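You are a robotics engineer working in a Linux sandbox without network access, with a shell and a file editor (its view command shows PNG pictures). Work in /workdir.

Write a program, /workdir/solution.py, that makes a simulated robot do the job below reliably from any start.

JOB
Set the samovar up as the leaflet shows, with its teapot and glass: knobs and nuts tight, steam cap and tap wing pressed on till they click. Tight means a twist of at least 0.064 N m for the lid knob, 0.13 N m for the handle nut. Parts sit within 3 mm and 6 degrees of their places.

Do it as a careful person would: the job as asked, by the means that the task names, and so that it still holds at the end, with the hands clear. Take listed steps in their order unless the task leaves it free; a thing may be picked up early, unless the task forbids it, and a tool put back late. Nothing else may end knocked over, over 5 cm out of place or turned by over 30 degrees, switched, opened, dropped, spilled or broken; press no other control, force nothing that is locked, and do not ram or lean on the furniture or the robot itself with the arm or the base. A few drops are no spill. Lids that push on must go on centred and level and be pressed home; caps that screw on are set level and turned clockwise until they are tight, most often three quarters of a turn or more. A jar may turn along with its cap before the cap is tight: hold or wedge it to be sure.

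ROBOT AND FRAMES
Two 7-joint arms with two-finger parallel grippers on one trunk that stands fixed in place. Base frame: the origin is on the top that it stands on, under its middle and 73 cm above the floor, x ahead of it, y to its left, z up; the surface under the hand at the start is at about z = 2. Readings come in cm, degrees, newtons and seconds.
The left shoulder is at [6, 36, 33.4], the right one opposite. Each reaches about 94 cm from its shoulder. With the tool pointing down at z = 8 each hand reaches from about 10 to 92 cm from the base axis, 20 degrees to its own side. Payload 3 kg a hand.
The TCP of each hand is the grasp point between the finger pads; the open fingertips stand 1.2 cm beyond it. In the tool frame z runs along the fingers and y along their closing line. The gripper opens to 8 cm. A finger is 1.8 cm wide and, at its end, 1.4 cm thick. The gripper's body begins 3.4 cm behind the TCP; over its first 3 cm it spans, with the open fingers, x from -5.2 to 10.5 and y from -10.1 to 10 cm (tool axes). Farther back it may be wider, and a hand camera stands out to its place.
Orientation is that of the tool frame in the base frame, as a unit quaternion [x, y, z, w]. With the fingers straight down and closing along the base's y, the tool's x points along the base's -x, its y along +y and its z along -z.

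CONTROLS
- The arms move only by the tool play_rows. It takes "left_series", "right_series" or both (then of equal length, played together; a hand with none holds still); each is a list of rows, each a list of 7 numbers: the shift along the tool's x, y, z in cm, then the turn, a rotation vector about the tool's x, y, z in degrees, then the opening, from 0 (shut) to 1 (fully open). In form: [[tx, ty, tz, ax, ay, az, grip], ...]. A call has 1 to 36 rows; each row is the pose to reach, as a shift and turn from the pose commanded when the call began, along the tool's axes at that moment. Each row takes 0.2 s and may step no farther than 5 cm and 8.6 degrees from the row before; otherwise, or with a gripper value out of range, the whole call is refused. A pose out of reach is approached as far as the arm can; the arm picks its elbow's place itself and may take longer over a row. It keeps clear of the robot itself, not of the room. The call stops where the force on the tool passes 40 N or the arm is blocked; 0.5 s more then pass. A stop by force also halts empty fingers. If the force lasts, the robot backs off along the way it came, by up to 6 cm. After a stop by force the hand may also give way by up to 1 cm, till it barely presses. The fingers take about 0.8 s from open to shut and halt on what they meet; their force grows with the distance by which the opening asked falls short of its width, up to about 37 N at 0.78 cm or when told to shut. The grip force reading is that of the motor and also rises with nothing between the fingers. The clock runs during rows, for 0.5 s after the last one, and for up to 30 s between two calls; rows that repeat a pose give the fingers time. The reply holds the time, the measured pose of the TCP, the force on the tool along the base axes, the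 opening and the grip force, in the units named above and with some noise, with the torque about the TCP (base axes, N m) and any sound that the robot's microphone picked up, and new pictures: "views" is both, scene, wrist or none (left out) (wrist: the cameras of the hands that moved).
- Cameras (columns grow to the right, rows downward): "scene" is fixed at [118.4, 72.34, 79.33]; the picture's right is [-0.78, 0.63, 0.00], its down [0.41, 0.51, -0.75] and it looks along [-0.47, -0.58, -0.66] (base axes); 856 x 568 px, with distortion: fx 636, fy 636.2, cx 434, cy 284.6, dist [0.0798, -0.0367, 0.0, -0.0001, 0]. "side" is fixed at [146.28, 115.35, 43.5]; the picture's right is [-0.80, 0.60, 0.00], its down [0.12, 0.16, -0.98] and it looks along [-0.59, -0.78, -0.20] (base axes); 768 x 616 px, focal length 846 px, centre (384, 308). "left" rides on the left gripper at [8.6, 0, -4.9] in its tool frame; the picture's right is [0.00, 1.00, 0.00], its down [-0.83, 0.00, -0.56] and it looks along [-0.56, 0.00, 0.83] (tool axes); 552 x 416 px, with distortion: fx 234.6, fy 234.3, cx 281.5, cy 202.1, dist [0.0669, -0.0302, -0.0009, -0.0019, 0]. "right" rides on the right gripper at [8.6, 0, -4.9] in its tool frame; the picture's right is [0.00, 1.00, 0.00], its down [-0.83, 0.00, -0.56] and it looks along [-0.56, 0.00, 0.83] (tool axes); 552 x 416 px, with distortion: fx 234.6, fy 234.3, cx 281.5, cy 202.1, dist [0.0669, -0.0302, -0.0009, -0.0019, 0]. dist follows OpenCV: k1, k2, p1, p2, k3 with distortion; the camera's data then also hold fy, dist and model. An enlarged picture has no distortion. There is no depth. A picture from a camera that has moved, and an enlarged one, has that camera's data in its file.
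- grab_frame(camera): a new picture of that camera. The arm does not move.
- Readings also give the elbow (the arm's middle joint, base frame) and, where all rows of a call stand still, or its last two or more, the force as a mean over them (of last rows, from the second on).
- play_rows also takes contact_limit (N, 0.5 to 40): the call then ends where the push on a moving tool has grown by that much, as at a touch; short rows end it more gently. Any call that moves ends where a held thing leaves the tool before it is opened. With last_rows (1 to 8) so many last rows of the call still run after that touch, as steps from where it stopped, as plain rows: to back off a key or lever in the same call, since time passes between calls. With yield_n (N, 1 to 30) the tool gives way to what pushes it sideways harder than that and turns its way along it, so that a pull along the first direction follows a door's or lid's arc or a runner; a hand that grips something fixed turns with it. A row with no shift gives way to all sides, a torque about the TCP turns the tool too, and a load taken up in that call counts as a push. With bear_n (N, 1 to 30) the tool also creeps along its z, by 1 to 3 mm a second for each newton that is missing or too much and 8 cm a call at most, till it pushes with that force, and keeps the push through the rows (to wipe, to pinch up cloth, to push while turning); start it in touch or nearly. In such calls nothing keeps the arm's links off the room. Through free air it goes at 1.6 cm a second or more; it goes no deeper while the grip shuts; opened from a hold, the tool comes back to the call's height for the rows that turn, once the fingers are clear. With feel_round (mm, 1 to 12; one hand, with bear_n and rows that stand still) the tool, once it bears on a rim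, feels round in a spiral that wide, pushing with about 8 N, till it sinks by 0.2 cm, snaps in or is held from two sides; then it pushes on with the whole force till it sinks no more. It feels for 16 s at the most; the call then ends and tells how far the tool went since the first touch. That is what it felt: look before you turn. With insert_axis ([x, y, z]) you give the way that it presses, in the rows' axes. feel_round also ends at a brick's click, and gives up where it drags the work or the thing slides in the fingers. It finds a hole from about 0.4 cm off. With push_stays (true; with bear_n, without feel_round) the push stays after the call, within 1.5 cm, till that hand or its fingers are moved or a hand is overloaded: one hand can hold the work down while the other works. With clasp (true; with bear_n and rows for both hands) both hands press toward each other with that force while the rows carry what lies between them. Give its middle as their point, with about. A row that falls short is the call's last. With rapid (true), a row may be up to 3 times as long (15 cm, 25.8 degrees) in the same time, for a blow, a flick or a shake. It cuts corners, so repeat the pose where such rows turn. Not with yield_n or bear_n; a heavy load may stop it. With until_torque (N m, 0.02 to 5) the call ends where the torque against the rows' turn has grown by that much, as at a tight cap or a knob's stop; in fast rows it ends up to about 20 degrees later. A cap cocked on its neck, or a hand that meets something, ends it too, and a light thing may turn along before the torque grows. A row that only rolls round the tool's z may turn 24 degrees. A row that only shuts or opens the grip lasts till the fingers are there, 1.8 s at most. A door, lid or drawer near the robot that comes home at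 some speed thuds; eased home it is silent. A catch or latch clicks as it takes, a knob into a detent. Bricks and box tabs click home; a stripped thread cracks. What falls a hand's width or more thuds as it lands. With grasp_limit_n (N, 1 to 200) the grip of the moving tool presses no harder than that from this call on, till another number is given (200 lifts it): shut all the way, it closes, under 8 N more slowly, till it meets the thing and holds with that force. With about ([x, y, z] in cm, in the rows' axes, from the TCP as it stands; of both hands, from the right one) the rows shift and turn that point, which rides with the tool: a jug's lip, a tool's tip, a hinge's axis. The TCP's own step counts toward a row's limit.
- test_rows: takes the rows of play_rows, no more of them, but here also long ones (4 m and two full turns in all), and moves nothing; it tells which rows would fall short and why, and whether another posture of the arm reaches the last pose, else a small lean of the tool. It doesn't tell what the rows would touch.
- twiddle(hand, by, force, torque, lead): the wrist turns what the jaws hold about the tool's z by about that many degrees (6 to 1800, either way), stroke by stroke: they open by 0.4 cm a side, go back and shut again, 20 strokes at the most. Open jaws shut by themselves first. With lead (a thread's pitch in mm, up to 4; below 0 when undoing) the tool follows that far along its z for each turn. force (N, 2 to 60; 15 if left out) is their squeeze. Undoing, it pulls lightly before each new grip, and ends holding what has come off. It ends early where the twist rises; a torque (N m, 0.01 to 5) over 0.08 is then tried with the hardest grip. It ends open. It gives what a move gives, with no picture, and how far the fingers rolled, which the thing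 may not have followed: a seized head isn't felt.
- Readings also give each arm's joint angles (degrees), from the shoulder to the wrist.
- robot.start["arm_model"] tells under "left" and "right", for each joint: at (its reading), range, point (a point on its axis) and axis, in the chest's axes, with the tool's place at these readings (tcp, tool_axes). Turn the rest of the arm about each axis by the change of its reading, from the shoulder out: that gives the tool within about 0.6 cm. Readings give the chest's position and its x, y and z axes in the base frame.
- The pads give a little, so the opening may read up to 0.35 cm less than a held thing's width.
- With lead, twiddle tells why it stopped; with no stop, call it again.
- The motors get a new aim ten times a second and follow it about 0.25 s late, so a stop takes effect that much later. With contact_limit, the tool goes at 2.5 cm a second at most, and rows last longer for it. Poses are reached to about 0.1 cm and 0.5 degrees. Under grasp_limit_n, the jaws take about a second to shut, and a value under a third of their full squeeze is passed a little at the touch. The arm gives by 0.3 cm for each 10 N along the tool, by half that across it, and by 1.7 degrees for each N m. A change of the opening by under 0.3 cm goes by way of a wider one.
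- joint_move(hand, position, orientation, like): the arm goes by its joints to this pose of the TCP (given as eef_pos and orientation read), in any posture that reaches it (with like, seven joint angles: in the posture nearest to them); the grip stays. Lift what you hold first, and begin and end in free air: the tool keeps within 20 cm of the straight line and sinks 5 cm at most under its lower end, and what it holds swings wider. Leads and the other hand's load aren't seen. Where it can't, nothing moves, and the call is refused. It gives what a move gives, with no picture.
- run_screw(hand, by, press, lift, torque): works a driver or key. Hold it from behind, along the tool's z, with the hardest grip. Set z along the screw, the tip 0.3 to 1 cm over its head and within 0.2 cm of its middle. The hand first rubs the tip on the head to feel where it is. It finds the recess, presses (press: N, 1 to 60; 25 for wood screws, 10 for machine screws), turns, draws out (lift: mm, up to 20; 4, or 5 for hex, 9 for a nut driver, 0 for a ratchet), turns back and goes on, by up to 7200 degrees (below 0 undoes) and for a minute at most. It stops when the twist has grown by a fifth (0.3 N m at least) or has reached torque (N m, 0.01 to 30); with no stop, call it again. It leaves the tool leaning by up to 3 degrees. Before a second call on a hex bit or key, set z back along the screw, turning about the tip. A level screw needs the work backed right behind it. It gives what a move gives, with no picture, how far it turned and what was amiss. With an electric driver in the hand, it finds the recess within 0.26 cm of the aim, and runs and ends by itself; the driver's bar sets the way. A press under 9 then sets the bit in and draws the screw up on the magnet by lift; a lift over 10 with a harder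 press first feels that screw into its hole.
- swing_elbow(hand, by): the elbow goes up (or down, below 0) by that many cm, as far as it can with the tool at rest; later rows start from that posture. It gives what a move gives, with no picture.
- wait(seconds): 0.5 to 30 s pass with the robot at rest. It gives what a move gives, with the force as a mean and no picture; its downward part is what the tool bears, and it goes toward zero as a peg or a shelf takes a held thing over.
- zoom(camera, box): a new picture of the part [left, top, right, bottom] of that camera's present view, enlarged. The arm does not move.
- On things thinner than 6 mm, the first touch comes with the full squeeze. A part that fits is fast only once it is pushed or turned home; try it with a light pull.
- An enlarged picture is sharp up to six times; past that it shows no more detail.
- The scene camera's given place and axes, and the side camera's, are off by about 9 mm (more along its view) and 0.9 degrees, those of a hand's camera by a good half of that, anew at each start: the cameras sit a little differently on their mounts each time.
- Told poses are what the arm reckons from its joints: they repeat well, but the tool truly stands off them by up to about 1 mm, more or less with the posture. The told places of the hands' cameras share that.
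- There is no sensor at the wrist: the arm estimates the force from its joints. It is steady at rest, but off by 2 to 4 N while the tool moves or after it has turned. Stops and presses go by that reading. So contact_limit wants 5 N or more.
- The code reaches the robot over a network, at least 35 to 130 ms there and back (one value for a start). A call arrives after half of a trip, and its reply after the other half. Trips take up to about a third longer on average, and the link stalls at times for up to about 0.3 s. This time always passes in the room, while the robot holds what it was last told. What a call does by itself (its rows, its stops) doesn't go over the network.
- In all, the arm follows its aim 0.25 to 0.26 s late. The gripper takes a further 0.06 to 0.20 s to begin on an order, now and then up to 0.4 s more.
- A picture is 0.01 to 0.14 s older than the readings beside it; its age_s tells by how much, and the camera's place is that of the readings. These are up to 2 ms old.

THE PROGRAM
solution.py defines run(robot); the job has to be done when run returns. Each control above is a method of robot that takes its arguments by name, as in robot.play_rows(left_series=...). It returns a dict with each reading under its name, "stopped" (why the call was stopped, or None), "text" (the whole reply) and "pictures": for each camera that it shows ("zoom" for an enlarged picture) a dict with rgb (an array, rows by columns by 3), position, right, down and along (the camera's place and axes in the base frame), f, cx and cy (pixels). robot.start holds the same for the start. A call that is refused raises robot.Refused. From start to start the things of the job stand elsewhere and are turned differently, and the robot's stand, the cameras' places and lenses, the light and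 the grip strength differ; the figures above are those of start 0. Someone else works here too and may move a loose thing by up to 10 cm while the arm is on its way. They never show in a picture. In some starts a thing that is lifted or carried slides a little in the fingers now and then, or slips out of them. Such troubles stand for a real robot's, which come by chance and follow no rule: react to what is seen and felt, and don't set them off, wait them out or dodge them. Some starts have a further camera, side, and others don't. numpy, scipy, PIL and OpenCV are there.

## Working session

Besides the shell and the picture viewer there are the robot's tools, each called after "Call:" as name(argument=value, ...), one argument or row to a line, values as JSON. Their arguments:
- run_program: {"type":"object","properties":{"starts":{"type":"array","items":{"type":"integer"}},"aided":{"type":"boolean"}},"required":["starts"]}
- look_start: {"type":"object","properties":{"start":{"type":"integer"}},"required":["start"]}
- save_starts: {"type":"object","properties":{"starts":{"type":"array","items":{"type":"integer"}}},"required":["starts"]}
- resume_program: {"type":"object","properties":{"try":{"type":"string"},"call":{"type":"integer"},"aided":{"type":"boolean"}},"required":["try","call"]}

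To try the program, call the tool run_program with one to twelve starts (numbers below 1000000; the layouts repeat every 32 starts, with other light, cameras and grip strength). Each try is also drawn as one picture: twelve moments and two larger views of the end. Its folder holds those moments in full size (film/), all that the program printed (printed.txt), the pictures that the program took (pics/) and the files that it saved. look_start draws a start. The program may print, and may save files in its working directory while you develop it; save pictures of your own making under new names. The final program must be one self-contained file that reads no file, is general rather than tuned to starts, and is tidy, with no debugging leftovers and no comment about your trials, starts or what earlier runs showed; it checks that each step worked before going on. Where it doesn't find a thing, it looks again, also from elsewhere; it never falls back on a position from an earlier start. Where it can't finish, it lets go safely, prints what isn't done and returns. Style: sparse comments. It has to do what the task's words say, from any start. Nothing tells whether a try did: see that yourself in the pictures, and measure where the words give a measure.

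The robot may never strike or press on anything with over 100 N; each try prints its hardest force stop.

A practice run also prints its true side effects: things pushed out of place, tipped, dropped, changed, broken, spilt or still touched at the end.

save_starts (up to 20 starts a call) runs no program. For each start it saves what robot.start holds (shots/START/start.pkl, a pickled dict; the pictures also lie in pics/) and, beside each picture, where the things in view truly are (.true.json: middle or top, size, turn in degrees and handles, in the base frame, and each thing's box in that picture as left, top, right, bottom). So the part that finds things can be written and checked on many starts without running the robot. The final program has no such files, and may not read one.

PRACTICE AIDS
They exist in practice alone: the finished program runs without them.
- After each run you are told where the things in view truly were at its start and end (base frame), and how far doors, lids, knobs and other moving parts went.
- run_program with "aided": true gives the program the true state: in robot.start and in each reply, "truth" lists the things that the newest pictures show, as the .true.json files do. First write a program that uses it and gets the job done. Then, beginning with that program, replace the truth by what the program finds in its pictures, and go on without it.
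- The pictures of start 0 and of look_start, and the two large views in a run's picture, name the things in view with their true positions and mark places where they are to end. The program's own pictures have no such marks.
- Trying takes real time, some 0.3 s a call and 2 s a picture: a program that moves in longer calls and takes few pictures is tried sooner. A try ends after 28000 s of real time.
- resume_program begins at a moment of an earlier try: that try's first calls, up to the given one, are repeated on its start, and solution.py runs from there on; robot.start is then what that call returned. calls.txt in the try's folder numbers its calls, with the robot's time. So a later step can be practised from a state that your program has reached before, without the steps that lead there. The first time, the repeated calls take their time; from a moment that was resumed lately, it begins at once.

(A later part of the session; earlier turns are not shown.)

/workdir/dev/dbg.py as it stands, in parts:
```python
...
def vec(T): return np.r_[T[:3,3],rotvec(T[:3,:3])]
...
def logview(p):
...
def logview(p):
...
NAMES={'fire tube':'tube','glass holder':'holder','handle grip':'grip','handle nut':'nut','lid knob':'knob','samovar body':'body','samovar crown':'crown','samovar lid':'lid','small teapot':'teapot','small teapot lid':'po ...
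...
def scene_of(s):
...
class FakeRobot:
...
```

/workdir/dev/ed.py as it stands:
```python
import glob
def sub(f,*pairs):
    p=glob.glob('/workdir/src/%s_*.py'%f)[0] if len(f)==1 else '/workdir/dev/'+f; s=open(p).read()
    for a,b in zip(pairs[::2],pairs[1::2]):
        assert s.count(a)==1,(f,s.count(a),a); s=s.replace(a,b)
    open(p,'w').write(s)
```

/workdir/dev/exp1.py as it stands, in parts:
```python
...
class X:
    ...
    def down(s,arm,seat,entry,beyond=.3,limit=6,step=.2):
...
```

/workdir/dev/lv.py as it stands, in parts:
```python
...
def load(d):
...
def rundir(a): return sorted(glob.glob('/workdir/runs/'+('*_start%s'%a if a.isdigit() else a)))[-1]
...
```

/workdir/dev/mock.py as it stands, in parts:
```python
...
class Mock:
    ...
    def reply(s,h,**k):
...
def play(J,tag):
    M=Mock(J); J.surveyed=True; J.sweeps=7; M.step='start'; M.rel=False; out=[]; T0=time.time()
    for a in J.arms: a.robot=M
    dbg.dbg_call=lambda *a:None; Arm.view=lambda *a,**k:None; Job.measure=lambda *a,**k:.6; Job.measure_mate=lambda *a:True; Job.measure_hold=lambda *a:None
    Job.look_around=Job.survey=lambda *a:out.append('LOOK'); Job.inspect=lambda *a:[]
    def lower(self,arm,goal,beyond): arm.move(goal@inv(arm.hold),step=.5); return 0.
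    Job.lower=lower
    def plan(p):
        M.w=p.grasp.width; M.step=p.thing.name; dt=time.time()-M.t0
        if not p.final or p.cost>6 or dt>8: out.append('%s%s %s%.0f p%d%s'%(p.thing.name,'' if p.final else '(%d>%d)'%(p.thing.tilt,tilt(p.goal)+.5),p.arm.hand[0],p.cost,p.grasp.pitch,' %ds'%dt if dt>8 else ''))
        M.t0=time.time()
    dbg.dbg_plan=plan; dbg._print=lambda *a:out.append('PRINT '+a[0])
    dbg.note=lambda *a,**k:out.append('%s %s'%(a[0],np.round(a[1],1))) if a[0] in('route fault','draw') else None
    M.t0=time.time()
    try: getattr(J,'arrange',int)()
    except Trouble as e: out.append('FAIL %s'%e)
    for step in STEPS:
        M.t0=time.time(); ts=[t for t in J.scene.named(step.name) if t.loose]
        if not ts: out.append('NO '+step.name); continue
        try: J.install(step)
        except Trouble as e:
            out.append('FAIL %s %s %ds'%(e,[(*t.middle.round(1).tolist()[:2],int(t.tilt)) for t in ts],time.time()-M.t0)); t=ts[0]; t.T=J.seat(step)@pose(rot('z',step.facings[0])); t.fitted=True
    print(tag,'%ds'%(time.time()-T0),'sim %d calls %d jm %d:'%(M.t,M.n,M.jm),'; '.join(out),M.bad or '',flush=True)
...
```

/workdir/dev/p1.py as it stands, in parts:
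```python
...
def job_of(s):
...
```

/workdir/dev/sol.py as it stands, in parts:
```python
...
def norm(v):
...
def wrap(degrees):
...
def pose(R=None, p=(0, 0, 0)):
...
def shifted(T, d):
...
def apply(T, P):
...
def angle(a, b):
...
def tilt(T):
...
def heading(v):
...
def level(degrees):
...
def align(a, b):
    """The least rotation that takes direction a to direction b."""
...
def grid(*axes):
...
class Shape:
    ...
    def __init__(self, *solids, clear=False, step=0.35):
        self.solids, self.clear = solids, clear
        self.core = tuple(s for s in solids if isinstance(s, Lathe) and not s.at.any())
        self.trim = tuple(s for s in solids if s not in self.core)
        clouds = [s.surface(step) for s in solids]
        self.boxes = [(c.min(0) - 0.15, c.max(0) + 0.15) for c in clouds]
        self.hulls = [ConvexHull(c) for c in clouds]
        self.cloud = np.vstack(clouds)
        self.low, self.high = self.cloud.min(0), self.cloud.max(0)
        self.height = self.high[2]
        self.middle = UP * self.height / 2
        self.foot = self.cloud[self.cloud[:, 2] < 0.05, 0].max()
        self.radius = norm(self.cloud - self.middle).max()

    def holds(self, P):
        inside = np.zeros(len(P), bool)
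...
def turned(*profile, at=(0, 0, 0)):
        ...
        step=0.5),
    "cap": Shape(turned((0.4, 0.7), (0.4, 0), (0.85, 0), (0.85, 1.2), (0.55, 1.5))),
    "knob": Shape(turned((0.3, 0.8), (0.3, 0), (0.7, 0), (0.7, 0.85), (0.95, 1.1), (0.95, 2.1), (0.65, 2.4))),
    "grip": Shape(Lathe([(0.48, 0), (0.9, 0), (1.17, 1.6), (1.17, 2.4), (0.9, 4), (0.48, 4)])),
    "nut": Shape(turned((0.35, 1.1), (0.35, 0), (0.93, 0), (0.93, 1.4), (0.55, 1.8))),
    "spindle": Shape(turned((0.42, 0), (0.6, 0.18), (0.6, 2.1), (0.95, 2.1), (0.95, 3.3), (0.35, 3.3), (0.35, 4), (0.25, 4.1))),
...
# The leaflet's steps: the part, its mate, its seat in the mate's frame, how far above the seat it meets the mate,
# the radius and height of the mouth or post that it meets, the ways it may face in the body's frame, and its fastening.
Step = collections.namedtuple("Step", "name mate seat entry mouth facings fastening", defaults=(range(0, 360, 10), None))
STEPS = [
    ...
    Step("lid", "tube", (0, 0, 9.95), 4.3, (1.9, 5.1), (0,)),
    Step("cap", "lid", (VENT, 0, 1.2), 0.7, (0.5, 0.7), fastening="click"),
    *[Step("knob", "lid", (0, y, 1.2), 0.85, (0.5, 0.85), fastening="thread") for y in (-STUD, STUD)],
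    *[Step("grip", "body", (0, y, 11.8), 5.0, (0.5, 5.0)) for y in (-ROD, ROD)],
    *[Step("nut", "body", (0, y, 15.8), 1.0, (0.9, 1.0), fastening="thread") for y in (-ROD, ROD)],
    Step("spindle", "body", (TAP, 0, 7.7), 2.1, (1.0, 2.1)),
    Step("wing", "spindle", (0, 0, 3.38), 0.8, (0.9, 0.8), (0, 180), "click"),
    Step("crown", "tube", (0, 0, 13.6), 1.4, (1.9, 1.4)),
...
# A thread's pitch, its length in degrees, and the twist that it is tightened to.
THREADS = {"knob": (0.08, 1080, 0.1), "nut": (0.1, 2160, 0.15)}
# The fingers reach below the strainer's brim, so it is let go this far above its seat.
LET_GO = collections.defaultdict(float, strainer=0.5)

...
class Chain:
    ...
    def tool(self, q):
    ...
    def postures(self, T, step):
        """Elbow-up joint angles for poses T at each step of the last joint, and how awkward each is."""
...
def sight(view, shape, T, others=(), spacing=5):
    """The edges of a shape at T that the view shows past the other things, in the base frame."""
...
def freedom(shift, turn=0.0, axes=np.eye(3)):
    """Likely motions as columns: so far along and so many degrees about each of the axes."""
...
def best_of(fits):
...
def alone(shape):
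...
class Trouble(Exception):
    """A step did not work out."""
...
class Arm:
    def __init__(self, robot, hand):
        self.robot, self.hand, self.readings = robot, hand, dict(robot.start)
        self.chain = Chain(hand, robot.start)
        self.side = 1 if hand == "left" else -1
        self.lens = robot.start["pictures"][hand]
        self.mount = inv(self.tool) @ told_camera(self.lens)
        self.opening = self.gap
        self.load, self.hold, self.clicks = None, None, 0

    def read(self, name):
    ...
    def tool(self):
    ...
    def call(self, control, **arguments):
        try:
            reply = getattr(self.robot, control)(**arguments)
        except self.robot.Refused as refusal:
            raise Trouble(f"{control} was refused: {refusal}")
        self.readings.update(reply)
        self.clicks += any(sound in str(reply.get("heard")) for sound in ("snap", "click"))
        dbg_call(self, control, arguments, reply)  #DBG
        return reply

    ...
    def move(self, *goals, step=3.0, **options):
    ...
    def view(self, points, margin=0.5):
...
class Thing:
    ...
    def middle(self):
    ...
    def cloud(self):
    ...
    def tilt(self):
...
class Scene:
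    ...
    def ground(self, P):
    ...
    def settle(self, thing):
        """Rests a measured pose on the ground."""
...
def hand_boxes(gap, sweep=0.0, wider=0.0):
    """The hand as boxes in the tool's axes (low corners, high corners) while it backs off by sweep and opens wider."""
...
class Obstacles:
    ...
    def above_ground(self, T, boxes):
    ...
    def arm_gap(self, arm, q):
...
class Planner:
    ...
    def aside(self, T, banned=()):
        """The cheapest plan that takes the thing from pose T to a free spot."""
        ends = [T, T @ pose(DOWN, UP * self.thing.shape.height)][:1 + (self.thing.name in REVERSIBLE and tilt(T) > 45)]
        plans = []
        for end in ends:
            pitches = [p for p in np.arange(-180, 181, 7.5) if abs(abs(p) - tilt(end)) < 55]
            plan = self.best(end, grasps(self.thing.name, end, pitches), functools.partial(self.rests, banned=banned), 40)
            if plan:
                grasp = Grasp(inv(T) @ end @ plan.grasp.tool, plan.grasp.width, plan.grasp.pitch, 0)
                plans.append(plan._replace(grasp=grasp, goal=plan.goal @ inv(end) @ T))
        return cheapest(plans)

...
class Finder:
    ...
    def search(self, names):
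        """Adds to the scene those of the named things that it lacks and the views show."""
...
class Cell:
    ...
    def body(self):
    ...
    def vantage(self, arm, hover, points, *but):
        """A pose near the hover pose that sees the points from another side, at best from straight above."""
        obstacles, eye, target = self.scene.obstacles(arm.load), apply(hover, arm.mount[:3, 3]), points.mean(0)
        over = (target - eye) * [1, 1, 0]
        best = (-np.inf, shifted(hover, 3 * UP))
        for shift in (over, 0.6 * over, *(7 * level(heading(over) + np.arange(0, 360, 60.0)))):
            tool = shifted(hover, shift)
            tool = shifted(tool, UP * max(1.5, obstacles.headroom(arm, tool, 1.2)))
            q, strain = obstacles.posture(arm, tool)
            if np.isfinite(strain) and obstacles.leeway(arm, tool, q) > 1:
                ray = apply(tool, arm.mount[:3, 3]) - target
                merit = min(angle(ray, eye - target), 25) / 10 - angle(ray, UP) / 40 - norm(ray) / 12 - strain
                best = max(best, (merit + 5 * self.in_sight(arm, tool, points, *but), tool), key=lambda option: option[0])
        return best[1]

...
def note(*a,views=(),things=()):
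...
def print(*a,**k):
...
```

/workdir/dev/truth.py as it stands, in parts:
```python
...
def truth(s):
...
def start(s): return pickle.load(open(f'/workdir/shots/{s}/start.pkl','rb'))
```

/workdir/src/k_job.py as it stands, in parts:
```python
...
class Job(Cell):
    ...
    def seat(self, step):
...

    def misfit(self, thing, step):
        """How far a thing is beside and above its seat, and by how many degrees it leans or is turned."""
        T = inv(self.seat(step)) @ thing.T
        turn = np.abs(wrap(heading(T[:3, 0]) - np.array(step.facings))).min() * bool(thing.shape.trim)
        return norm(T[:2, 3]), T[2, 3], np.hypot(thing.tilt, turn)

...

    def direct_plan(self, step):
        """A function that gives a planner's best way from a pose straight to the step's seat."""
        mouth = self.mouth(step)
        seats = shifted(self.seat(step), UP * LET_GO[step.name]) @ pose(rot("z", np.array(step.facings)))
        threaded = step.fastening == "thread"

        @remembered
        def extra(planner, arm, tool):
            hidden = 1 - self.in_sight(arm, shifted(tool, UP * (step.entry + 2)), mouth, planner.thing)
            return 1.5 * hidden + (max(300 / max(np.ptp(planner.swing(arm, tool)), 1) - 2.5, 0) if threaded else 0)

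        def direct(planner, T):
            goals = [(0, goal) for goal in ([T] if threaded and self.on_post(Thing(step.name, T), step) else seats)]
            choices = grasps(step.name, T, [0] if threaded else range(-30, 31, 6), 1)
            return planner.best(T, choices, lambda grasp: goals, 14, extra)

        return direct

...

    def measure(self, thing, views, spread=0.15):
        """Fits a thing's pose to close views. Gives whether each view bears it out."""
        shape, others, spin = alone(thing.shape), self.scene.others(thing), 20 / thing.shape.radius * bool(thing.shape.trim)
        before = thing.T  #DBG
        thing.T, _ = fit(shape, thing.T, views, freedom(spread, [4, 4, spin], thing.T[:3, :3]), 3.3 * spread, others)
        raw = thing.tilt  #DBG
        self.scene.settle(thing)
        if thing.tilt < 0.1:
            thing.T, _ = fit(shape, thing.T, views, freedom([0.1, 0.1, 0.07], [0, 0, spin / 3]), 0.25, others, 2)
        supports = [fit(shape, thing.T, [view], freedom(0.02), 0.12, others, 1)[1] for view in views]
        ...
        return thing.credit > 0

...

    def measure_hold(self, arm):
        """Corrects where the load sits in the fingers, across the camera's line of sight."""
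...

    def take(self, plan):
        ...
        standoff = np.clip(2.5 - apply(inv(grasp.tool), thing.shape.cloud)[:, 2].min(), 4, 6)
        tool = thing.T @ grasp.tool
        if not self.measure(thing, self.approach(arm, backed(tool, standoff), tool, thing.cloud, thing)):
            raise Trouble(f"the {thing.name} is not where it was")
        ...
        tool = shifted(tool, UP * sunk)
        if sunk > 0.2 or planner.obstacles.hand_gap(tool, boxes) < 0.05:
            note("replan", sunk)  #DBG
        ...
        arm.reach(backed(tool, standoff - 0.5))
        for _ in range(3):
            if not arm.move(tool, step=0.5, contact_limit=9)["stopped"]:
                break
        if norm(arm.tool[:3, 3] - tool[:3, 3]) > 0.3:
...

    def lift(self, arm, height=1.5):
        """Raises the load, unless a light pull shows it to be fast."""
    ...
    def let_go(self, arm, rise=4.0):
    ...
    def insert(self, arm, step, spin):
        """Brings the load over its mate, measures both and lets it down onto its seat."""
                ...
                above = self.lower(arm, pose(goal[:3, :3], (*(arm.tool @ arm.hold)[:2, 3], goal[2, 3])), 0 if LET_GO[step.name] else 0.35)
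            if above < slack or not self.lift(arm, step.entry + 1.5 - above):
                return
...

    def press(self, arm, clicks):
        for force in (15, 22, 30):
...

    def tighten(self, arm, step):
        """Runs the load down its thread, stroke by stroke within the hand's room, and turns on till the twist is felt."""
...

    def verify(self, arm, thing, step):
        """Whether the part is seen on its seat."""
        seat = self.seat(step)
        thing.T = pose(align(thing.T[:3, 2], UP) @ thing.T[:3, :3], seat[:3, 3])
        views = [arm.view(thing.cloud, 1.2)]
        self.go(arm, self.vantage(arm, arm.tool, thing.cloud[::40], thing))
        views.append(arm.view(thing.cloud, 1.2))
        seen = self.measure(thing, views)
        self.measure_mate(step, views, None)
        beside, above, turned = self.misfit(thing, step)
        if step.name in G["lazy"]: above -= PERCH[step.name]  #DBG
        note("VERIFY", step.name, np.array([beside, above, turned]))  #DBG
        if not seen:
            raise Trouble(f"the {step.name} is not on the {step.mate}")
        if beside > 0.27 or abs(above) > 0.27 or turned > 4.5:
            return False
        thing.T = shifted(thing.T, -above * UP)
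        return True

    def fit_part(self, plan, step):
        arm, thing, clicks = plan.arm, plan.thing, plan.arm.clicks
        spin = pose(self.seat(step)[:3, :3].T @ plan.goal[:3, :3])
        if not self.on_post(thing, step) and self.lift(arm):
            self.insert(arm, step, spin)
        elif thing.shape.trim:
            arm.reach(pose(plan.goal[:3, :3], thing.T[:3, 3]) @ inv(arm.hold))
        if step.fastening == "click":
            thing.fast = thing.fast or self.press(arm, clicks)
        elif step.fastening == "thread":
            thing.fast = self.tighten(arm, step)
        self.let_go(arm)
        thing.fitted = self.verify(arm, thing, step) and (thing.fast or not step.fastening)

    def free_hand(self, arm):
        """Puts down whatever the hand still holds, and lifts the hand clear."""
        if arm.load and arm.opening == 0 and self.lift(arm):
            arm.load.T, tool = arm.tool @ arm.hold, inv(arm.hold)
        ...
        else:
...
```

View /workdir/v/a.png

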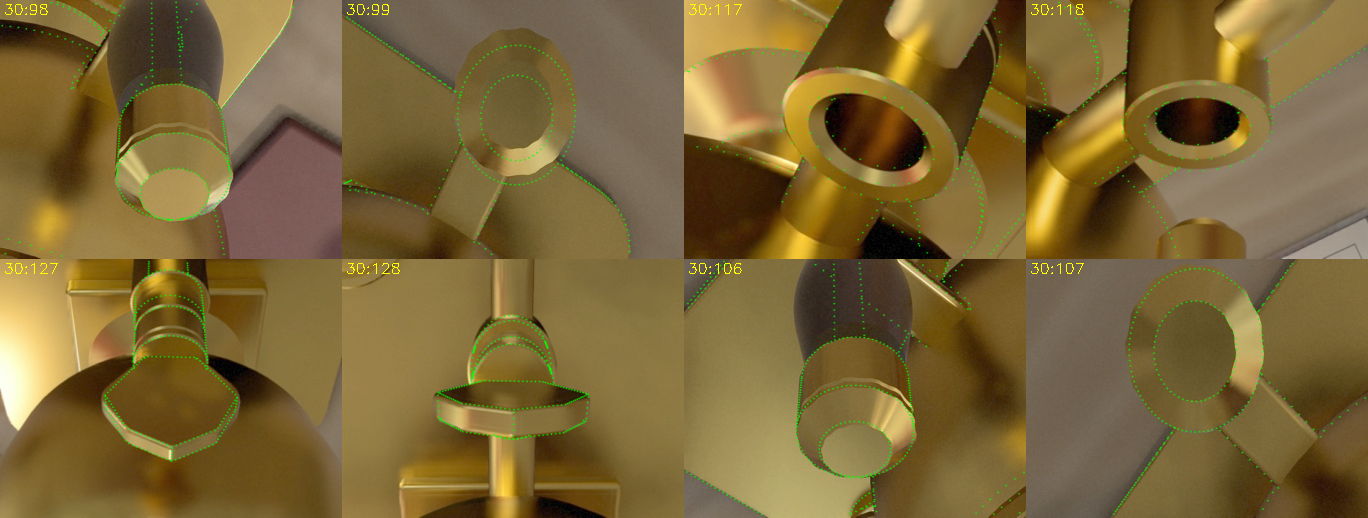

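```bash
cd /workdir/dev; python - <<'EOF'
from ed import sub
sub('c','turned((0.4, 0.7), (0.4, 0), (0.85, 0)','turned((0.42, 0.7), (0.42, 0.12), (0.54, 0), (0.85, 0)','turned((0.3, 0.8), (0.3, 0), (0.7, 0)','turned((0.3, 0.8), (0.3, 0.12), (0.42, 0), (0.7, 0)',
 'turned((0.35, 1.1), (0.35, 0), (0.93, 0)','turned((0.35, 1.1), (0.35, 0.12), (0.47, 0), (0.93, 0)')
sub('b','''        self.radius = norm(self.cloud - self.middle).max()
''','''        self.radius = norm(self.cloud - self.middle).max()
        self.flip = pose(rot("x", 180), 2 * self.middle)
''')
sub('h','T @ pose(DOWN, UP * self.thing.shape.height)]','T @ self.thing.shape.flip]')
sub('j','*(7 * level(heading(over) + np.arange(0, 360, 60.0)))):','*np.multiply.outer([7, 12], level(heading(over) + np.arange(0, 360, 60.0))).reshape(-1, 3)):')
sub('f','self.load, self.hold, self.clicks = None, None, 0','self.load, self.hold = None, None',
'''        self.clicks += any(sound in str(reply.get("heard")) for sound in ("snap", "click"))
''','''        if self.load and self.load.name in CLICKING and any(sound in str(reply.get("heard")) for sound in ("snap", "click")):
            self.load.fast = True
''')
sub('c','''that it meets, the ways it may face in the body's frame, and its fastening.''','''that it meets, and the ways it may face in the body's frame.''',
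'mouth facings fastening", defaults=(range(0, 360, 10), None))','mouth facings", defaults=[range(0, 360, 10)])',', fastening="click"','','0.85), fastening="thread"','0.85)','1.0), fastening="thread"','1.0)','(0, 180), "click")','(0, 180))',
'''THREADS = {"knob": (0.08, 1080, 0.1), "nut": (0.1, 2160, 0.15)}
''','''THREADS = {"knob": (0.08, 1080, 0.1), "nut": (0.1, 2160, 0.15)}
CLICKING = ("cap", "wing")
''')
s=open('/workdir/src/k_job.py').read()
def rep(s,a,b,new): return s[:s.index(a)]+new+s[s.index(b):]
s=rep(s,'    def misfit','    def direct_plan','''    def place(self, step):
        """Where the seat belongs, which is elsewhere only if the lid has turned."""
        return pose(self.body.T[:3, :3], self.mate(step).T[:3, 3]) @ pose(p=step.seat)

    def misfit(self, thing, step):
        """How far a thing is beside and above its place, and by how many degrees it leans or is turned."""
        T = inv(self.place(step)) @ thing.T
        turn = np.abs(wrap(heading(T[:3, 0]) - np.array(step.facings))).min() * bool(thing.shape.trim)
        return np.array([norm(T[:2, 3]), T[2, 3], np.hypot(thing.tilt, turn)])

    def on_post(self, T, step):
        offset = T[:3, 3] - self.seat(step)[:3, 3]
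        return PERCH[step.name] and norm(offset[:2]) < 0.45 and offset[2] < PERCH[step.name] + 0.25 and tilt(T) < 25

''')
s=rep(s,'    def measure(self','    def measure_hold','''    def measure(self, thing, views):
        """Fits a thing's pose to close views, also from higher up and upside down. Gives whether each view bears it out."""
        shape, others, spin = alone(thing.shape), self.scene.others(thing), 20 / thing.shape.radius * bool(thing.shape.trim)
        before = thing.T  #DBG
        fits = [fit(shape, T, views, freedom(0.15, [4, 4, spin], T[:3, :3]), 0.5, others)
                for T in (thing.T, shifted(thing.T, 0.5 * UP), thing.T @ thing.shape.flip)]
        thing.T, _ = best_of((T, support - doubt) for (T, support), doubt in zip(fits, (0, 0.02, 0.06)))
        raw = thing.tilt  #DBG
        self.scene.settle(thing)
        if thing.tilt < 0.1:
            thing.T, _ = fit(shape, thing.T, views, freedom([0.1, 0.1, 0.07], [0, 0, spin / 3]), 0.25, others, 2)
        supports = [fit(shape, thing.T, [view], freedom(0.02), 0.12, others, 1)[1] for view in views]
        note("measure", thing.name, vec(inv(before) @ thing.T), "at", thing.T[:3, 3], "tilt", raw, "sup", np.array(supports), np.array([f[1] for f in fits]), views=views, things=[thing])  #DBG
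        thing.credit = float(min(filter(None, supports), default=0.0) > 0.27)
        return thing.credit > 0

    def measure_mate(self, step, views, thing):
        """Corrects the mate's pose. Gives False where the views should show it and do not."""
        mate = self.mate(step)
        free = freedom([0.15, 0.15, 0.08], [0, 0, 10 / mate.shape.radius * bool(mate.shape.trim)])
        T, support = fit(alone(mate.shape), mate.T, views, free, 0.5, self.scene.others(mate, thing))
        note("mate", mate.name, apply(T, step.seat) - apply(mate.T, step.seat), vec(inv(mate.T) @ T)[5], "sup", support, views=views, things=[Thing(mate.name, T)])  #DBG
        if support > 0.25:
            mate.T = shifted(T, UP * (mate.T[2, 3] - T[2, 3]))
        return not 0 < support <= 0.25

''')
s=rep(s,'    def press','    def tighten','''    def press(self, arm):
        for force in (15, 22, 30):
            if not arm.load.fast:
                arm.move(shifted(arm.tool, -1.3 * UP), step=0.1, contact_limit=force)
                note("press", force, arm.tool[:3, 3], arm.force)  #DBG

''')
s=rep(s,'    def verify','    def free_hand','''    def verify(self, arm, thing, step):
        """Whether the part is seen in its place."""
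        thing.T = pose(align(thing.T[:3, 2], UP) @ thing.T[:3, :3], (*thing.T[:2, 3], self.seat(step)[2, 3]))
        views = [arm.view(thing.cloud, 1.2)]
        self.go(arm, self.vantage(arm, arm.tool, thing.cloud[::40], thing))
        views.append(arm.view(thing.cloud, 1.2))
        if not self.measure(thing, views):
            thing.credit = float(thing.fast)
            raise Trouble(f"the {step.name} is not seen on the {step.mate}")
        if step.mate == "lid" or self.misfit(thing, step)[0] > 0.2:
            self.measure_mate(step, views, None)
        misfit = self.misfit(thing, step)
        if step.name in G["lazy"]: misfit[1] -= PERCH[step.name]  #DBG
        note("VERIFY", step.name, misfit)  #DBG
        if (np.abs(misfit) > [0.27, 0.27, 4.5]).any():
            return False
        thing.T = shifted(thing.T, -misfit[1] * UP)
        return True

    def fit_part(self, plan, step):
        arm, thing = plan.arm, plan.thing
        spin = pose(self.seat(step)[:3, :3].T @ plan.goal[:3, :3])
        if not (thing.fast or self.on_post(thing.T, step)) and self.lift(arm):
            self.insert(arm, step, spin)
        elif step.mate == "lid":
            arm.move(shifted(arm.tool, (self.place(step) - thing.T)[:3, 3] * [1, 1, 0]), step=0.2)
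        elif thing.shape.trim:
            arm.move(pose(plan.goal[:3, :3], thing.T[:3, 3]) @ inv(arm.hold))
        if step.name in CLICKING:
            self.press(arm)
        elif step.name in THREADS and not thing.fast:
            thing.fast = self.tighten(arm, step)
        self.let_go(arm)
        thing.fitted = self.verify(arm, thing, step) and (thing.fast or not PERCH[step.name])

''')
open('/workdir/src/k_job.py','w').write(s)
sub('k','threaded = step.fastening == "thread"','threaded = step.name in THREADS','self.on_post(Thing(step.name, T), step)','self.on_post(T, step)',
'if above < slack or not self.lift(arm','if above < slack or not self.lift(arm',
'''        for _ in range(3):
            before = arm.tool[2, 3]
            stop = arm.move(raised''','''        for _ in range(0 if arm.load.fast else 3):
            before = arm.tool[2, 3]
            stop = arm.move(raised''',
'''        tool = thing.T @ grasp.tool
        if not self.measure''','''        tool, axis = thing.T @ grasp.tool, thing.T[:3, 2]
        if not self.measure''','if sunk > 0.2 or planner','if sunk > 0.2 or angle(axis, thing.T[:3, 2]) > 15 or planner')
sub('mock.py',"Job.measure=lambda *a,**k:.6","Job.measure=lambda *a,**k:True")
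EOF
cat > f1.py <<'EOF'
# flip margins on logged close views
from lv import *
import re
R=collections.defaultdict(list)
for d in sys.argv[1:]:
    d=rundir(d); V=load(d)
    for l in open(d+'/log.txt'):
        m=re.search(r'measure (\w+) .* v(\d+),(\d+)',l)
        if not m or m[1] in REVERSIBLE: continue
        ids=int(m[2]),int(m[3]); vs=[logview(V[i]) for i in ids]; T=[T for n,T in V[ids[1]]['things'] if n==m[1]][0]; S=SHAPES[m[1]]
        O=[(SHAPES[n],U) for n,U in V[ids[1]]['scene'] if not(n==m[1] and norm(U[:3,3]-T[:3,3])<2)]
        s=[fit(alone(S),U,vs,freedom(.15,[4,4,20/S.radius*bool(S.trim)],U[:3,:3]),.5,O)[1] for U in (T,T@S.flip)]
        R[m[1]].append('%d/%d'%(100*s[0],100*s[1]))
for k in R: print(k,*R[k])
EOF
python f1.py 25 30 12 14 8
```

```text
lid 58/16 55/16 55/18 60/22 56/20 50/19 52/18 51/24 56/22 54/18 52/19
cap 67/40 72/42 63/40 73/38 72/44 65/44 68/47 70/44 72/49
knob 77/27 65/26 66/24 45/17 51/75 40/66 43/73 43/63 41/63 45/73 43/71 65/29 70/30 70/34 70/28 72/34 51/23 64/25 73/29 74/29 74/28 63/36 71/31 67/37 73/33
nut 61/45 67/45 70/48 66/43 68/46 69/51 61/42 63/40 63/39 56/37 65/47 39/43 67/48 65/47 71/50 65/45 70/52
spindle 53/21 60/35 68/30 59/34 69/36 68/36
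wing 54/18 60/21 63/24 62/24 63/26 45/10 49/20 54/23 59/17 63/26
crown 57/40 60/33 52/32 56/36 62/38 58/34 58/29
teapot 53/26 52/21 50/23 52/23 54/27 59/27
strainer 4/3 49/26 62/45 46/31 55/42 51/34 62/50
potlid 67/7 64/17 71/12 66/19 73/11 65/9
holder 45/42 50/49 48/44 51/55 61/54 57/47 57/52
glass 61/25 57/40 70/33 65/44 65/33 64/33 60/32
```

```bash
cd /workdir/dev; python - <<'EOF'
from ed import sub
sub('f1.py',",.5,O)[1] for U in (T,T@S.flip)]",",.5,O) for U in (T,T@S.flip)]; s=[(q-.25)*sum(len(sight(v,S,U,O)[0]) for v in vs)/100 for U,q in s]")
EOF
python f1.py 25 30 12 14 8
```

```text
lid 465/-179 409/-169 309/-108 491/-46 341/-81 338/-112 253/-112 372/-8 333/-44 400/-124 271/-98
cap 167/85 173/91 177/103 239/100 206/118 206/130 218/152 213/127 230/154
knob 332/19 229/13 242/0 95/-56 150/443 86/326 97/360 93/278 65/253 102/380 90/335 210/34 236/43 301/74 239/28 259/74 140/-17 169/0 294/37 236/28 196/23 223/94 232/49 228/93 235/58
nut 203/131 199/118 254/151 212/122 260/150 267/176 177/99 185/92 178/82 138/69 228/151 66/113 231/156 205/140 241/161 194/116 252/171
spindle 176/-19 189/56 217/36 148/44 240/89 241/61
wing 220/-49 236/-26 261/-1 239/-1 273/9 130/-89 180/-36 219/-11 246/-55 272/9
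crown 519/163 522/101 443/89 495/143 550/145 499/112 470/50
teapot 287/10 280/-38 221/-13 242/-10 344/27 361/31
strainer -206/-159 273/16 365/117 247/58 298/97 303/74 348/119
potlid 359/-214 268/-75 348/-132 277/-56 377/-149 277/-189
holder 193/105 258/157 200/105 281/204 307/164 339/136 322/159
glass 240/5 177/96 254/45 161/91 229/55 225/57 207/54
```

```bash
cd /workdir/dev; python - <<'EOF'
from ed import sub
sub('k','''        thing.T, _ = best_of((T, support - doubt) for (T, support), doubt in zip(fits, (0, 0.02, 0.06)))
''','''        evidence = [max(support - 0.25, 0) * sum(len(sight(view, thing.shape, T, others)[0]) for view in views) for T, support in fits]
        thing.T = fits[np.argmax(np.multiply(evidence, [1, 0.95, 0.85]))][0]
''','np.array([f[1] for f in fits])','[int(e) for e in evidence]')
EOF
(timeout 560 python mock.py 2 3 4 7 9 10 > o1 2>&1 &  timeout 560 python mock.py 15 16 22 24 27 29 > o2 2>&1; wait); cat o1 o2
```

```text
2 25s sim 399 calls 224 jm 25: knob(92>12) r13 p67; route fault 0.1; nut(0>0) r3 p-7; PRINT no hand can get the nut to its place; looking again; PRINT the nut was not found; looking again; PRINT the nut was not found; looking again; PRINT the nut was not found; looking again; PRINT the nut was not found; looking again; FAIL debug limit [(85.2, 3.5, 0)] 0s; PRINT the spindle was not found; looking again; PRINT the spindle was not found; looking again; PRINT the spindle was not found; looking again; PRINT the spindle was not found; looking again; PRINT the spindle was not found; looking again; FAIL debug limit [(89.5, 29.9, 0)] 0s; PRINT the wing was not found; looking again; PRINT the wing was not found; looking again; PRINT the wing was not found; looking again; PRINT the wing was not found; looking again; PRINT the wing was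 not found; looking again; FAIL debug limit [(79.7, 8.2, 0)] 0s; PRINT the crown was not found; looking again; PRINT the crown was not found; looking again; PRINT the crown was not found; looking again; PRINT the crown was not found; looking again; PRINT the crown was not found; looking again; FAIL debug limit [(52.0, 14.9, 11)] 0s; PRINT the teapot was not found; looking again; PRINT the teapot was not found; looking again; PRINT the teapot was not found; looking again; PRINT the teapot was not found; looking again; PRINT the teapot was not found; looking again; FAIL debug limit [(58.7, 27.9, 0)] 0s; PRINT the strainer was not found; looking again; PRINT the strainer was not found; looking again; PRINT the strainer was not found; looking again; PRINT the strainer was not found; looking again; PRINT the strainer was not found; looking again; FAIL debug limit [(60.3, 16.4, 0)] 0s; PRINT the potlid was not found; looking again; PRINT the potlid was not found; looking again; PRINT the potlid was not found; looking again; PRINT the potlid was not found; looking again; PRINT the potlid was not found; looking again; FAIL debug limit [(82.3, 15.2, 0)] 0s; PRINT the holder was not found; looking again; PRINT the holder was not found; looking again; PRINT the holder was not found; looking again; PRINT the holder was not found; looking again; PRINT the holder was not found; looking again; FAIL debug limit [(72.1, 27.2, 0)] 0s; PRINT the glass was not found; looking again; PRINT the glass was not found; looking again; PRINT the glass was not found; looking again; PRINT the glass was not found; looking again; PRINT the glass was not found; looking again; FAIL debug limit [(71.5, 41.5, 0)] 0s {'knob:arm': -0.88}
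3 58s sim 760 calls 435 jm 61: cap r6 p-30; knob(0>0) r11 p52; route fault 0.3; grip(89>174) r8 p-45; route fault 0.8; holder(0>0) l5 p0 
4 18s sim 272 calls 160 jm 15: PRINT no hand can get the nut to its place; looking again; PRINT the nut was not found; looking again; PRINT the nut was not found; looking again; PRINT the nut was not found; looking again; PRINT the nut was not found; looking again; FAIL debug limit [(86.2, -5.6, 0), (84.1, -17.3, 89)] 1s; PRINT the nut was not found; looking again; PRINT the nut was not found; looking again; PRINT the nut was not found; looking again; PRINT the nut was not found; looking again; PRINT the nut was not found; looking again; FAIL debug limit [(84.1, -17.3, 89)] 0s; PRINT the spindle was not found; looking again; PRINT the spindle was not found; looking again; PRINT the spindle was not found; looking again; PRINT the spindle was not found; looking again; PRINT the spindle was not found; looking again; FAIL debug limit [(69.0, 45.0, 0)] 0s; PRINT the wing was not found; looking again; PRINT the wing was not found; looking again; PRINT the wing was not found; looking again; PRINT the wing was not found; looking again; PRINT the wing was not found; looking again; FAIL debug limit [(74.2, 14.7, 0)] 0s; PRINT the crown was not found; looking again; PRINT the crown was not found; looking again; PRINT the crown was not found; looking again; PRINT the crown was not found; looking again; PRINT the crown was not found; looking again; FAIL debug limit [(49.8, 18.2, 0)] 0s; PRINT the teapot was not found; looking again; PRINT the teapot was not found; looking again; PRINT the teapot was not found; looking again; PRINT the teapot was not found; looking again; PRINT the teapot was not found; looking again; FAIL debug limit [(61.0, 34.3,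 0)] 0s; PRINT the strainer was not found; looking again; PRINT the strainer was not found; looking again; PRINT the strainer was not found; looking again; PRINT the strainer was not found; looking again; PRINT the strainer was not found; looking again; FAIL debug limit [(77.9, 22.5, 0)] 0s; PRINT the potlid was not found; looking again; PRINT the potlid was not found; looking again; PRINT the potlid was not found; looking again; PRINT the potlid was not found; looking again; PRINT the potlid was not found; looking again; FAIL debug limit [(82.5, 13.0, 0)] 0s; PRINT the holder was not found; looking again; PRINT the holder was not found; looking again; PRINT the holder was not found; looking again; PRINT the holder was not found; looking again; PRINT the holder was not found; looking again; FAIL debug limit [(84.0, 33.0, 0)] 0s; PRINT the glass was not found; looking again; PRINT the glass was not found; looking again; PRINT the glass was not found; looking again; PRINT the glass was not found; looking again; PRINT the glass was not found; looking again; FAIL debug limit [(75.0, 34.2, 0)] 0s 
7 77s sim 821 calls 491 jm 85: nut(88>90) r24 p-97; nut(90>12) r9 p60; spindle l3 p12 8s; wing(0>0) r11 p45; holder(0>0) l12 p37; route fault 0.5; PRINT the left arm was held up; looking again; LOOK; holder(0>0) l14 p37; route fault 0.1; PRINT the left arm was held up; looking again; LOOK 
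9 58s sim 735 calls 425 jm 52: tube(90>180) r5 p-60; cap r11 p-30; grip r5 p-6 11s; route fault 0.3; holder(0>0) l4 p15 {'cap:hand': 0.0, 'grip:arm': -0.58}
10 56s sim 517 calls 309 jm 49: tube(89>180) r5 p-45; knob(0>0) r5 p-15; grip(0>0) r4 p0 16s; grip r7 p-30; nut(0>0) r7 p-7; PRINT no hand can get the nut to its place; looking again; PRINT the nut was not found; looking again; PRINT the nut was not found; looking again; PRINT the nut was not found; looking again; PRINT the nut was not found; looking again; FAIL debug limit [(87.6, 4.4, 0)] 0s; PRINT the spindle was not found; looking again; PRINT the spindle was not found; looking again; PRINT the spindle was not found; looking again; PRINT the spindle was not found; looking again; PRINT the spindle was not found; looking again; FAIL debug limit [(48.7, 15.5, 0)] 0s; PRINT the wing was not found; looking again; PRINT the wing was not found; looking again; PRINT the wing was not found; looking again; PRINT the wing was not found; looking again; PRINT the wing was not found; looking again; FAIL debug limit [(66.9, 50.2, 0)] 0s; PRINT the crown was not found; looking again; PRINT the crown was not found; looking again; PRINT the crown was not found; looking again; PRINT the crown was not found; looking again; PRINT the crown was not found; looking again; FAIL debug limit [(49.0, 35.4, 0)] 0s; PRINT the teapot was not found; looking again; PRINT the teapot was not found; looking again; PRINT the teapot was not found; looking again; PRINT the teapot was not found; looking again; PRINT the teapot was not found; looking again; FAIL debug limit [(61.0, 39.3, 0)] 0s; PRINT the strainer was not found; looking again; PRINT the strainer was not found; looking again; PRINT the strainer was not found; looking again; PRINT the strainer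 was not found; looking again; PRINT the strainer was not found; looking again; FAIL debug limit [(66.6, 18.7, 80)] 0s; PRINT the potlid was not found; looking again; PRINT the potlid was not found; looking again; PRINT the potlid was not found; looking again; PRINT the potlid was not found; looking again; PRINT the potlid was not found; looking again; FAIL debug limit [(75.3, 38.6, 0)] 0s; PRINT the holder was not found; looking again; PRINT the holder was not found; looking again; PRINT the holder was not found; looking again; PRINT the holder was not found; looking again; PRINT the holder was not found; looking again; FAIL debug limit [(86.5, 43.8, 21)] 0s; PRINT the glass was not found; looking again; PRINT the glass was not found; looking again; PRINT the glass was not found; looking again; PRINT the glass was not found; looking again; PRINT the glass was not found; looking again; FAIL debug limit [(66.1, 31.1, 0)] 0s {'tube:arm': -4.71, 'tube:miss': -2.7}
15 48s sim 716 calls 389 jm 43: nut(88>90) r24 p-82; nut(89>12) r9 p60; strainer(16>0) l6 p-37; PRINT no hand can get the holder to its place; looking again; PRINT the holder was not found; looking again; PRINT the holder was not found; looking again; PRINT the holder was not found; looking again; PRINT the holder was not found; looking again; FAIL debug limit [(89.8, 6.0, 0)] 0s; PRINT the glass was not found; looking again; PRINT the glass was not found; looking again; PRINT the glass was not found; looking again; PRINT the glass was not found; looking again; PRINT the glass was not found; looking again; FAIL debug limit [(73.5, 8.7, 83)] 0s {'wing:hand': 0.0}
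16 62s sim 781 calls 476 jm 89: nut(88>90) r26 p-82; nut(90>0) r10 p52; holder(18>0) l9 p-37 
22 35s sim 504 calls 264 jm 28: knob(89>90) r27 p-112; knob(90>6) r9 p60; PRINT no hand can get the spindle to its place; looking again; PRINT the spindle was not found; looking again; PRINT the spindle was not found; looking again; PRINT the spindle was not found; looking again; PRINT the spindle was not found; looking again; FAIL debug limit [(86.0, 5.3, 0)] 2s; PRINT the wing was not found; looking again; PRINT the wing was not found; looking again; PRINT the wing was not found; looking again; PRINT the wing was not found; looking again; PRINT the wing was not found; looking again; FAIL debug limit [(50.5, 5.7, 0)] 0s; PRINT the crown was not found; looking again; PRINT the crown was not found; looking again; PRINT the crown was not found; looking again; PRINT the crown was not found; looking again; PRINT the crown was not found; looking again; FAIL debug limit [(53.2, 29.6, 13)] 0s; PRINT the teapot was not found; looking again; PRINT the teapot was not found; looking again; PRINT the teapot was not found; looking again; PRINT the teapot was not found; looking again; PRINT the teapot was not found; looking again; FAIL debug limit [(62.5, 39.1, 0)] 0s; PRINT the strainer was not found; looking again; PRINT the strainer was not found; looking again; PRINT the strainer was not found; looking again; PRINT the strainer was not found; looking again; PRINT the strainer was not found; looking again; FAIL debug limit [(67.4, 23.9, 0)] 0s; PRINT the potlid was not found; looking again; PRINT the potlid was not found; looking again; PRINT the potlid was not found; looking again; PRINT the potlid was not found; looking again; PRINT the potlid was not found; looking again; FAIL debug limit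 [(74.8, 33.9, 0)] 0s; PRINT the holder was not found; looking again; PRINT the holder was not found; looking again; PRINT the holder was not found; looking again; PRINT the holder was not found; looking again; PRINT the holder was not found; looking again; FAIL debug limit [(68.4, 55.7, 0)] 0s; PRINT the glass was not found; looking again; PRINT the glass was not found; looking again; PRINT the glass was not found; looking again; PRINT the glass was not found; looking again; PRINT the glass was not found; looking again; FAIL debug limit [(85.3, 41.5, 0)] 0s {'grip:hand': 0.0}
24 135s sim 548 calls 301 jm 46: grip(90>0) r10 p60 8s; nut(0>0) r5 p-7; PRINT no hand can get the spindle to its place; looking again; PRINT the spindle was not found; looking again; PRINT the spindle was not found; looking again; PRINT the spindle was not found; looking again; PRINT the spindle was not found; looking again; FAIL debug limit [(54.2, 10.2, 0)] 85s; PRINT the wing was not found; looking again; PRINT the wing was not found; looking again; PRINT the wing was not found; looking again; PRINT the wing was not found; looking again; PRINT the wing was not found; looking again; FAIL debug limit [(86.4, 24.1, 0)] 0s; PRINT the crown was not found; looking again; PRINT the crown was not found; looking again; PRINT the crown was not found; looking again; PRINT the crown was not found; looking again; PRINT the crown was not found; looking again; FAIL debug limit [(48.9, 26.6, 0)] 0s; PRINT the teapot was not found; looking again; PRINT the teapot was not found; looking again; PRINT the teapot was not found; looking again; PRINT the teapot was not found; looking again; PRINT the teapot was not found; looking again; FAIL debug limit [(62.9, 42.7, 0)] 0s; PRINT the strainer was not found; looking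 again; PRINT the strainer was not found; looking again; PRINT the strainer was not found; looking again; PRINT the strainer was not found; looking again; PRINT the strainer was not found; looking again; FAIL debug limit [(67.3, 24.3, 0)] 0s; PRINT the potlid was not found; looking again; PRINT the potlid was not found; looking again; PRINT the potlid was not found; looking again; PRINT the potlid was not found; looking again; PRINT the potlid was not found; looking again; FAIL debug limit [(73.5, 34.5, 0)] 0s; PRINT the holder was not found; looking again; PRINT the holder was not found; looking again; PRINT the holder was not found; looking again; PRINT the holder was not found; looking again; PRINT the holder was not found; looking again; FAIL debug limit [(84.5, 46.3, 12)] 0s; PRINT the glass was not found; looking again; PRINT the glass was not found; looking again; PRINT the glass was not found; looking again; PRINT the glass was not found; looking again; PRINT the glass was not found; looking again; FAIL debug limit [(60.9, 18.3, 87)] 0s 
27 57s sim 759 calls 441 jm 53: knob(0>0) r5 p15; knob(0>0) r6 p-22; grip(90>0) r7 p60; nut(88>90) r26 p-75; nut(90>12) r8 p60; NO wing 
29 62s sim 734 calls 418 jm 43: nut(0>0) r9 p45; route fault 0.1; holder(0>0) l9 p-22; glass(87>12) l15 p75 
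```

```bash
cd /workdir/dev; python - <<'EOF'
from ed import sub
sub('mock.py',"dbg._print=lambda *a:out.append('PRINT '+a[0])","dbg._print=pr","    dbg.dbg_plan=plan;","""    def pr(*a):
        if 'no hand' in a[0] or 'in the way' in a[0]: raise Trouble('')
        out.append(a[0][:-15])
    dbg.dbg_plan=plan;""","'FAIL %s %s %ds'%(e,","'FAIL %s %s %ds'%(step.name,")
EOF
cat > r1.py <<'EOF'
from p1 import *
import builtins; print=builtins.print
def tscene(s):
    if glob.glob('scene%d.pkl'%s) or glob.glob('/workdir/runs/*_start%d/state0.pkl'%s): return job_of(s)
    r=FakeRobot(); r.start=start(s); J=Job(r); S=J.scene; S.things=scene_of(0).things[:2]
    for q in truth(s):
        n=NAMES[q['name']]; R=rot('z',q['yaw']-90*(n in('body','lid'))); c=np.array(q['centre'])-R@[5*(n=='body')+1.05*(n=='holder'),0,0]
        S.things.append(Thing(n,pose(R,(c[0],c[1],2)))); 
        if n!='body': S.things[-1].T[2,3]=S.ground(S.things[-1].cloud).max()
    S.wall=-66; return J
if __name__=='__main__':
  for s in map(int,sys.argv[1:]):
    J=tscene(s); b=J.body; O=Obstacles(J.scene,b.cloud); out=[]
    for t in J.scene.things:
        if not t.loose or t.middle[0]<76 or abs(t.middle[1]-b.T[1,3])>22: continue
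        res=[]
        for offs in ([0],[-1.5,1.5],[-2.8,2.8]):
            best=(-9,)
            for a in J.arms:
                P=grid(range(0,360,5),np.arange(-75,76,5),offs); w,h,d=HOLDS[t.name][0]; c=apply(t.T,UP*h)
                T=pose(rot('z',P[:,0])@DOWN@rot('y',P[:,1]),c)@pose(p=np.c_[0*P[:,2],P[:,2]*(w<3.5),0*P[:,2]-d[-1]]); ok=O.above_ground(T,hand_boxes(3))>0; T=T[ok]; P=P[ok]
                q,cost=a.chain.postures(T,2.); i,j=np.nonzero(np.isfinite(cost))
                if len(i):
                    g=O.arm_gap(a,q[i,j]); k=g.argmax(); best=max(best,(round(g[k],1),a.hand[0],int(P[i[k],1])))
            res.append('%s'%' '.join(map(str,best)))
            if best[0]>3: break
        if len(res)>1: out.append('%s(%.1f,%.1f) %s'%(t.name,*t.middle[:2],' | '.join(res)))
    print(s,'body',b.T[:2,3].round(1),int(heading(b.T[:3,0])),'; '.join(out),flush=True)
EOF
python r1.py $(seq 0 15) > o1 2>&1 & python r1.py $(seq 16 31) > o2 2>&1; wait; cat o1 o2
```

```text
0 body [51.9  7.6] -6 wing(87.6,8.8) 0.2 l 35 | 0.4 l 40 | 0.7 l 45; cap(81.2,7.1) 2.7 r 45 | 3.8 r 50
1 body [62.  -4.7] 0 
2 body [55.6 -7. ] 11 nut(85.2,3.5) 0.1 l 35 | 0.5 r 50 | 1.3 r 50; wing(79.7,8.2) 3.0 l -30 | 3.1 l -35
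3 body [61.8  4.4] 0 potlid(84.5,18.3) 2.4 l -30 | 2.6 l 35 | 2.9 l 35
4 body [70.9 -4.1] 179 potlid(82.5,13.0) 2.7 l 30 | 2.8 l 35 | 3.1 l 35; nut(86.2,-5.6) -0.0 r 50 | 0.3 r 50 | 0.8 r 50
5 body [66.1  5.1] -1 holder(84.9,21.6) 2.5 l 35 | 2.5 l 35 | 2.5 l 35
6 body [62.   5.3] 0 holder(86.4,24.3) 2.4 l -30 | 2.4 l -30 | 2.4 l -30
7 body [61.6  2.9] -174 holder(85.4,9.7) 1.2 l 40 | 1.2 l 40 | 1.2 l 40
8 body [70.4 -3.2] 90 
9 body [68.1  3.7] 89 wing(85.2,20.3) 2.3 l 30 | 2.5 l -35 | 2.8 l 45
10 body [72.5  6. ] 179 nut(87.6,4.4) -3.0 l 45 | -2.9 l 45 | -2.6 l 45
11 body [62.  -4.7] 0 
12 body [63.5  3. ] -177 
13 body [58.9  0.1] 1 
14 body [61.7  0.8] -2 
15 body [61.  -3.5] -2 strainer(87.2,18.4) 1.9 l 35 | 1.9 l 35 | 1.9 l 35; holder(89.8,6.0) -2.0 l 45 | -2.0 l 45 | -2.0 l 45
16 body [55.9  1.6] -2 grip(82.4,12.1) 2.5 l -30 | 2.7 l 35 | 3.0 l 35
17 body [62.   5.3] 0 
18 body [59.9  5. ] -9 nut(88.4,9.0) -0.7 l 45 | -0.3 l 45 | 0.1 l 50; wing(83.9,4.3) 3.0 r 60 | 4.3 r 60; nut(83.3,10.7) 1.6 l 30 | 1.9 l 40 | 1.4 l 40; spindle(85.7,17.7) 2.2 l -30 | 2.4 l 40 | 2.7 l -40
19 body [62.   5.3] 0 holder(85.0,18.2) 2.2 l -35 | 2.2 l -35 | 2.2 l -35
20 body [61.6  4.3] -1 
21 body [60.5  5.9] -1 wing(87.8,27.4) 1.8 l 30 | 2.0 l 35 | 2.3 l 45
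22 body [63.4  6.9] -5 spindle(86.0,5.3) -0.1 l 50 | 1.1 r 60 | 2.0 r 60
23 body [62.   5.3] 0 potlid(85.3,19.8) 2.3 l -30 | 2.5 l 40 | 2.7 l 40; strainer(86.1,9.7) 1.4 l 75 | 1.4 l 75 | 1.4 l 75
24 body [69.8  6.7] -1 wing(86.4,24.1) 2.1 l -35 | 2.3 l -35 | 2.6 l 40
25 body [68.1  9.1] 178 
26 body [62.   5.3] 0 potlid(84.4,21.9) 2.7 l -30 | 2.9 l -35 | 3.1 l 40; strainer(85.4,7.5) 1.3 l 70 | 1.3 l 70 | 1.3 l 70
27 body [56.8  3.4] 14 potlid(84.7,10.1) 1.6 l -35 | 1.8 l 40 | 2.1 l 45
28 body [64.4  5.5] 0 spindle(85.9,14.8) 1.8 l 65 | 2.0 l 60 | 2.2 l 45
29 body [57.4  5.3] 0 holder(81.9,10.6) 2.5 l 60 | 2.5 l 60 | 2.5 l 60; glass(84.5,19.0) 2.2 l -30 | 2.2 l -30 | 2.2 l -30
30 body [57.2 13.2] -87 spindle(83.6,19.9) 3.0 l 60 | 3.2 l 50
31 body [66.8  4.2] -179 strainer(82.7,11.6) 2.5 l 75 | 2.5 l 75 | 2.5 l 75
```

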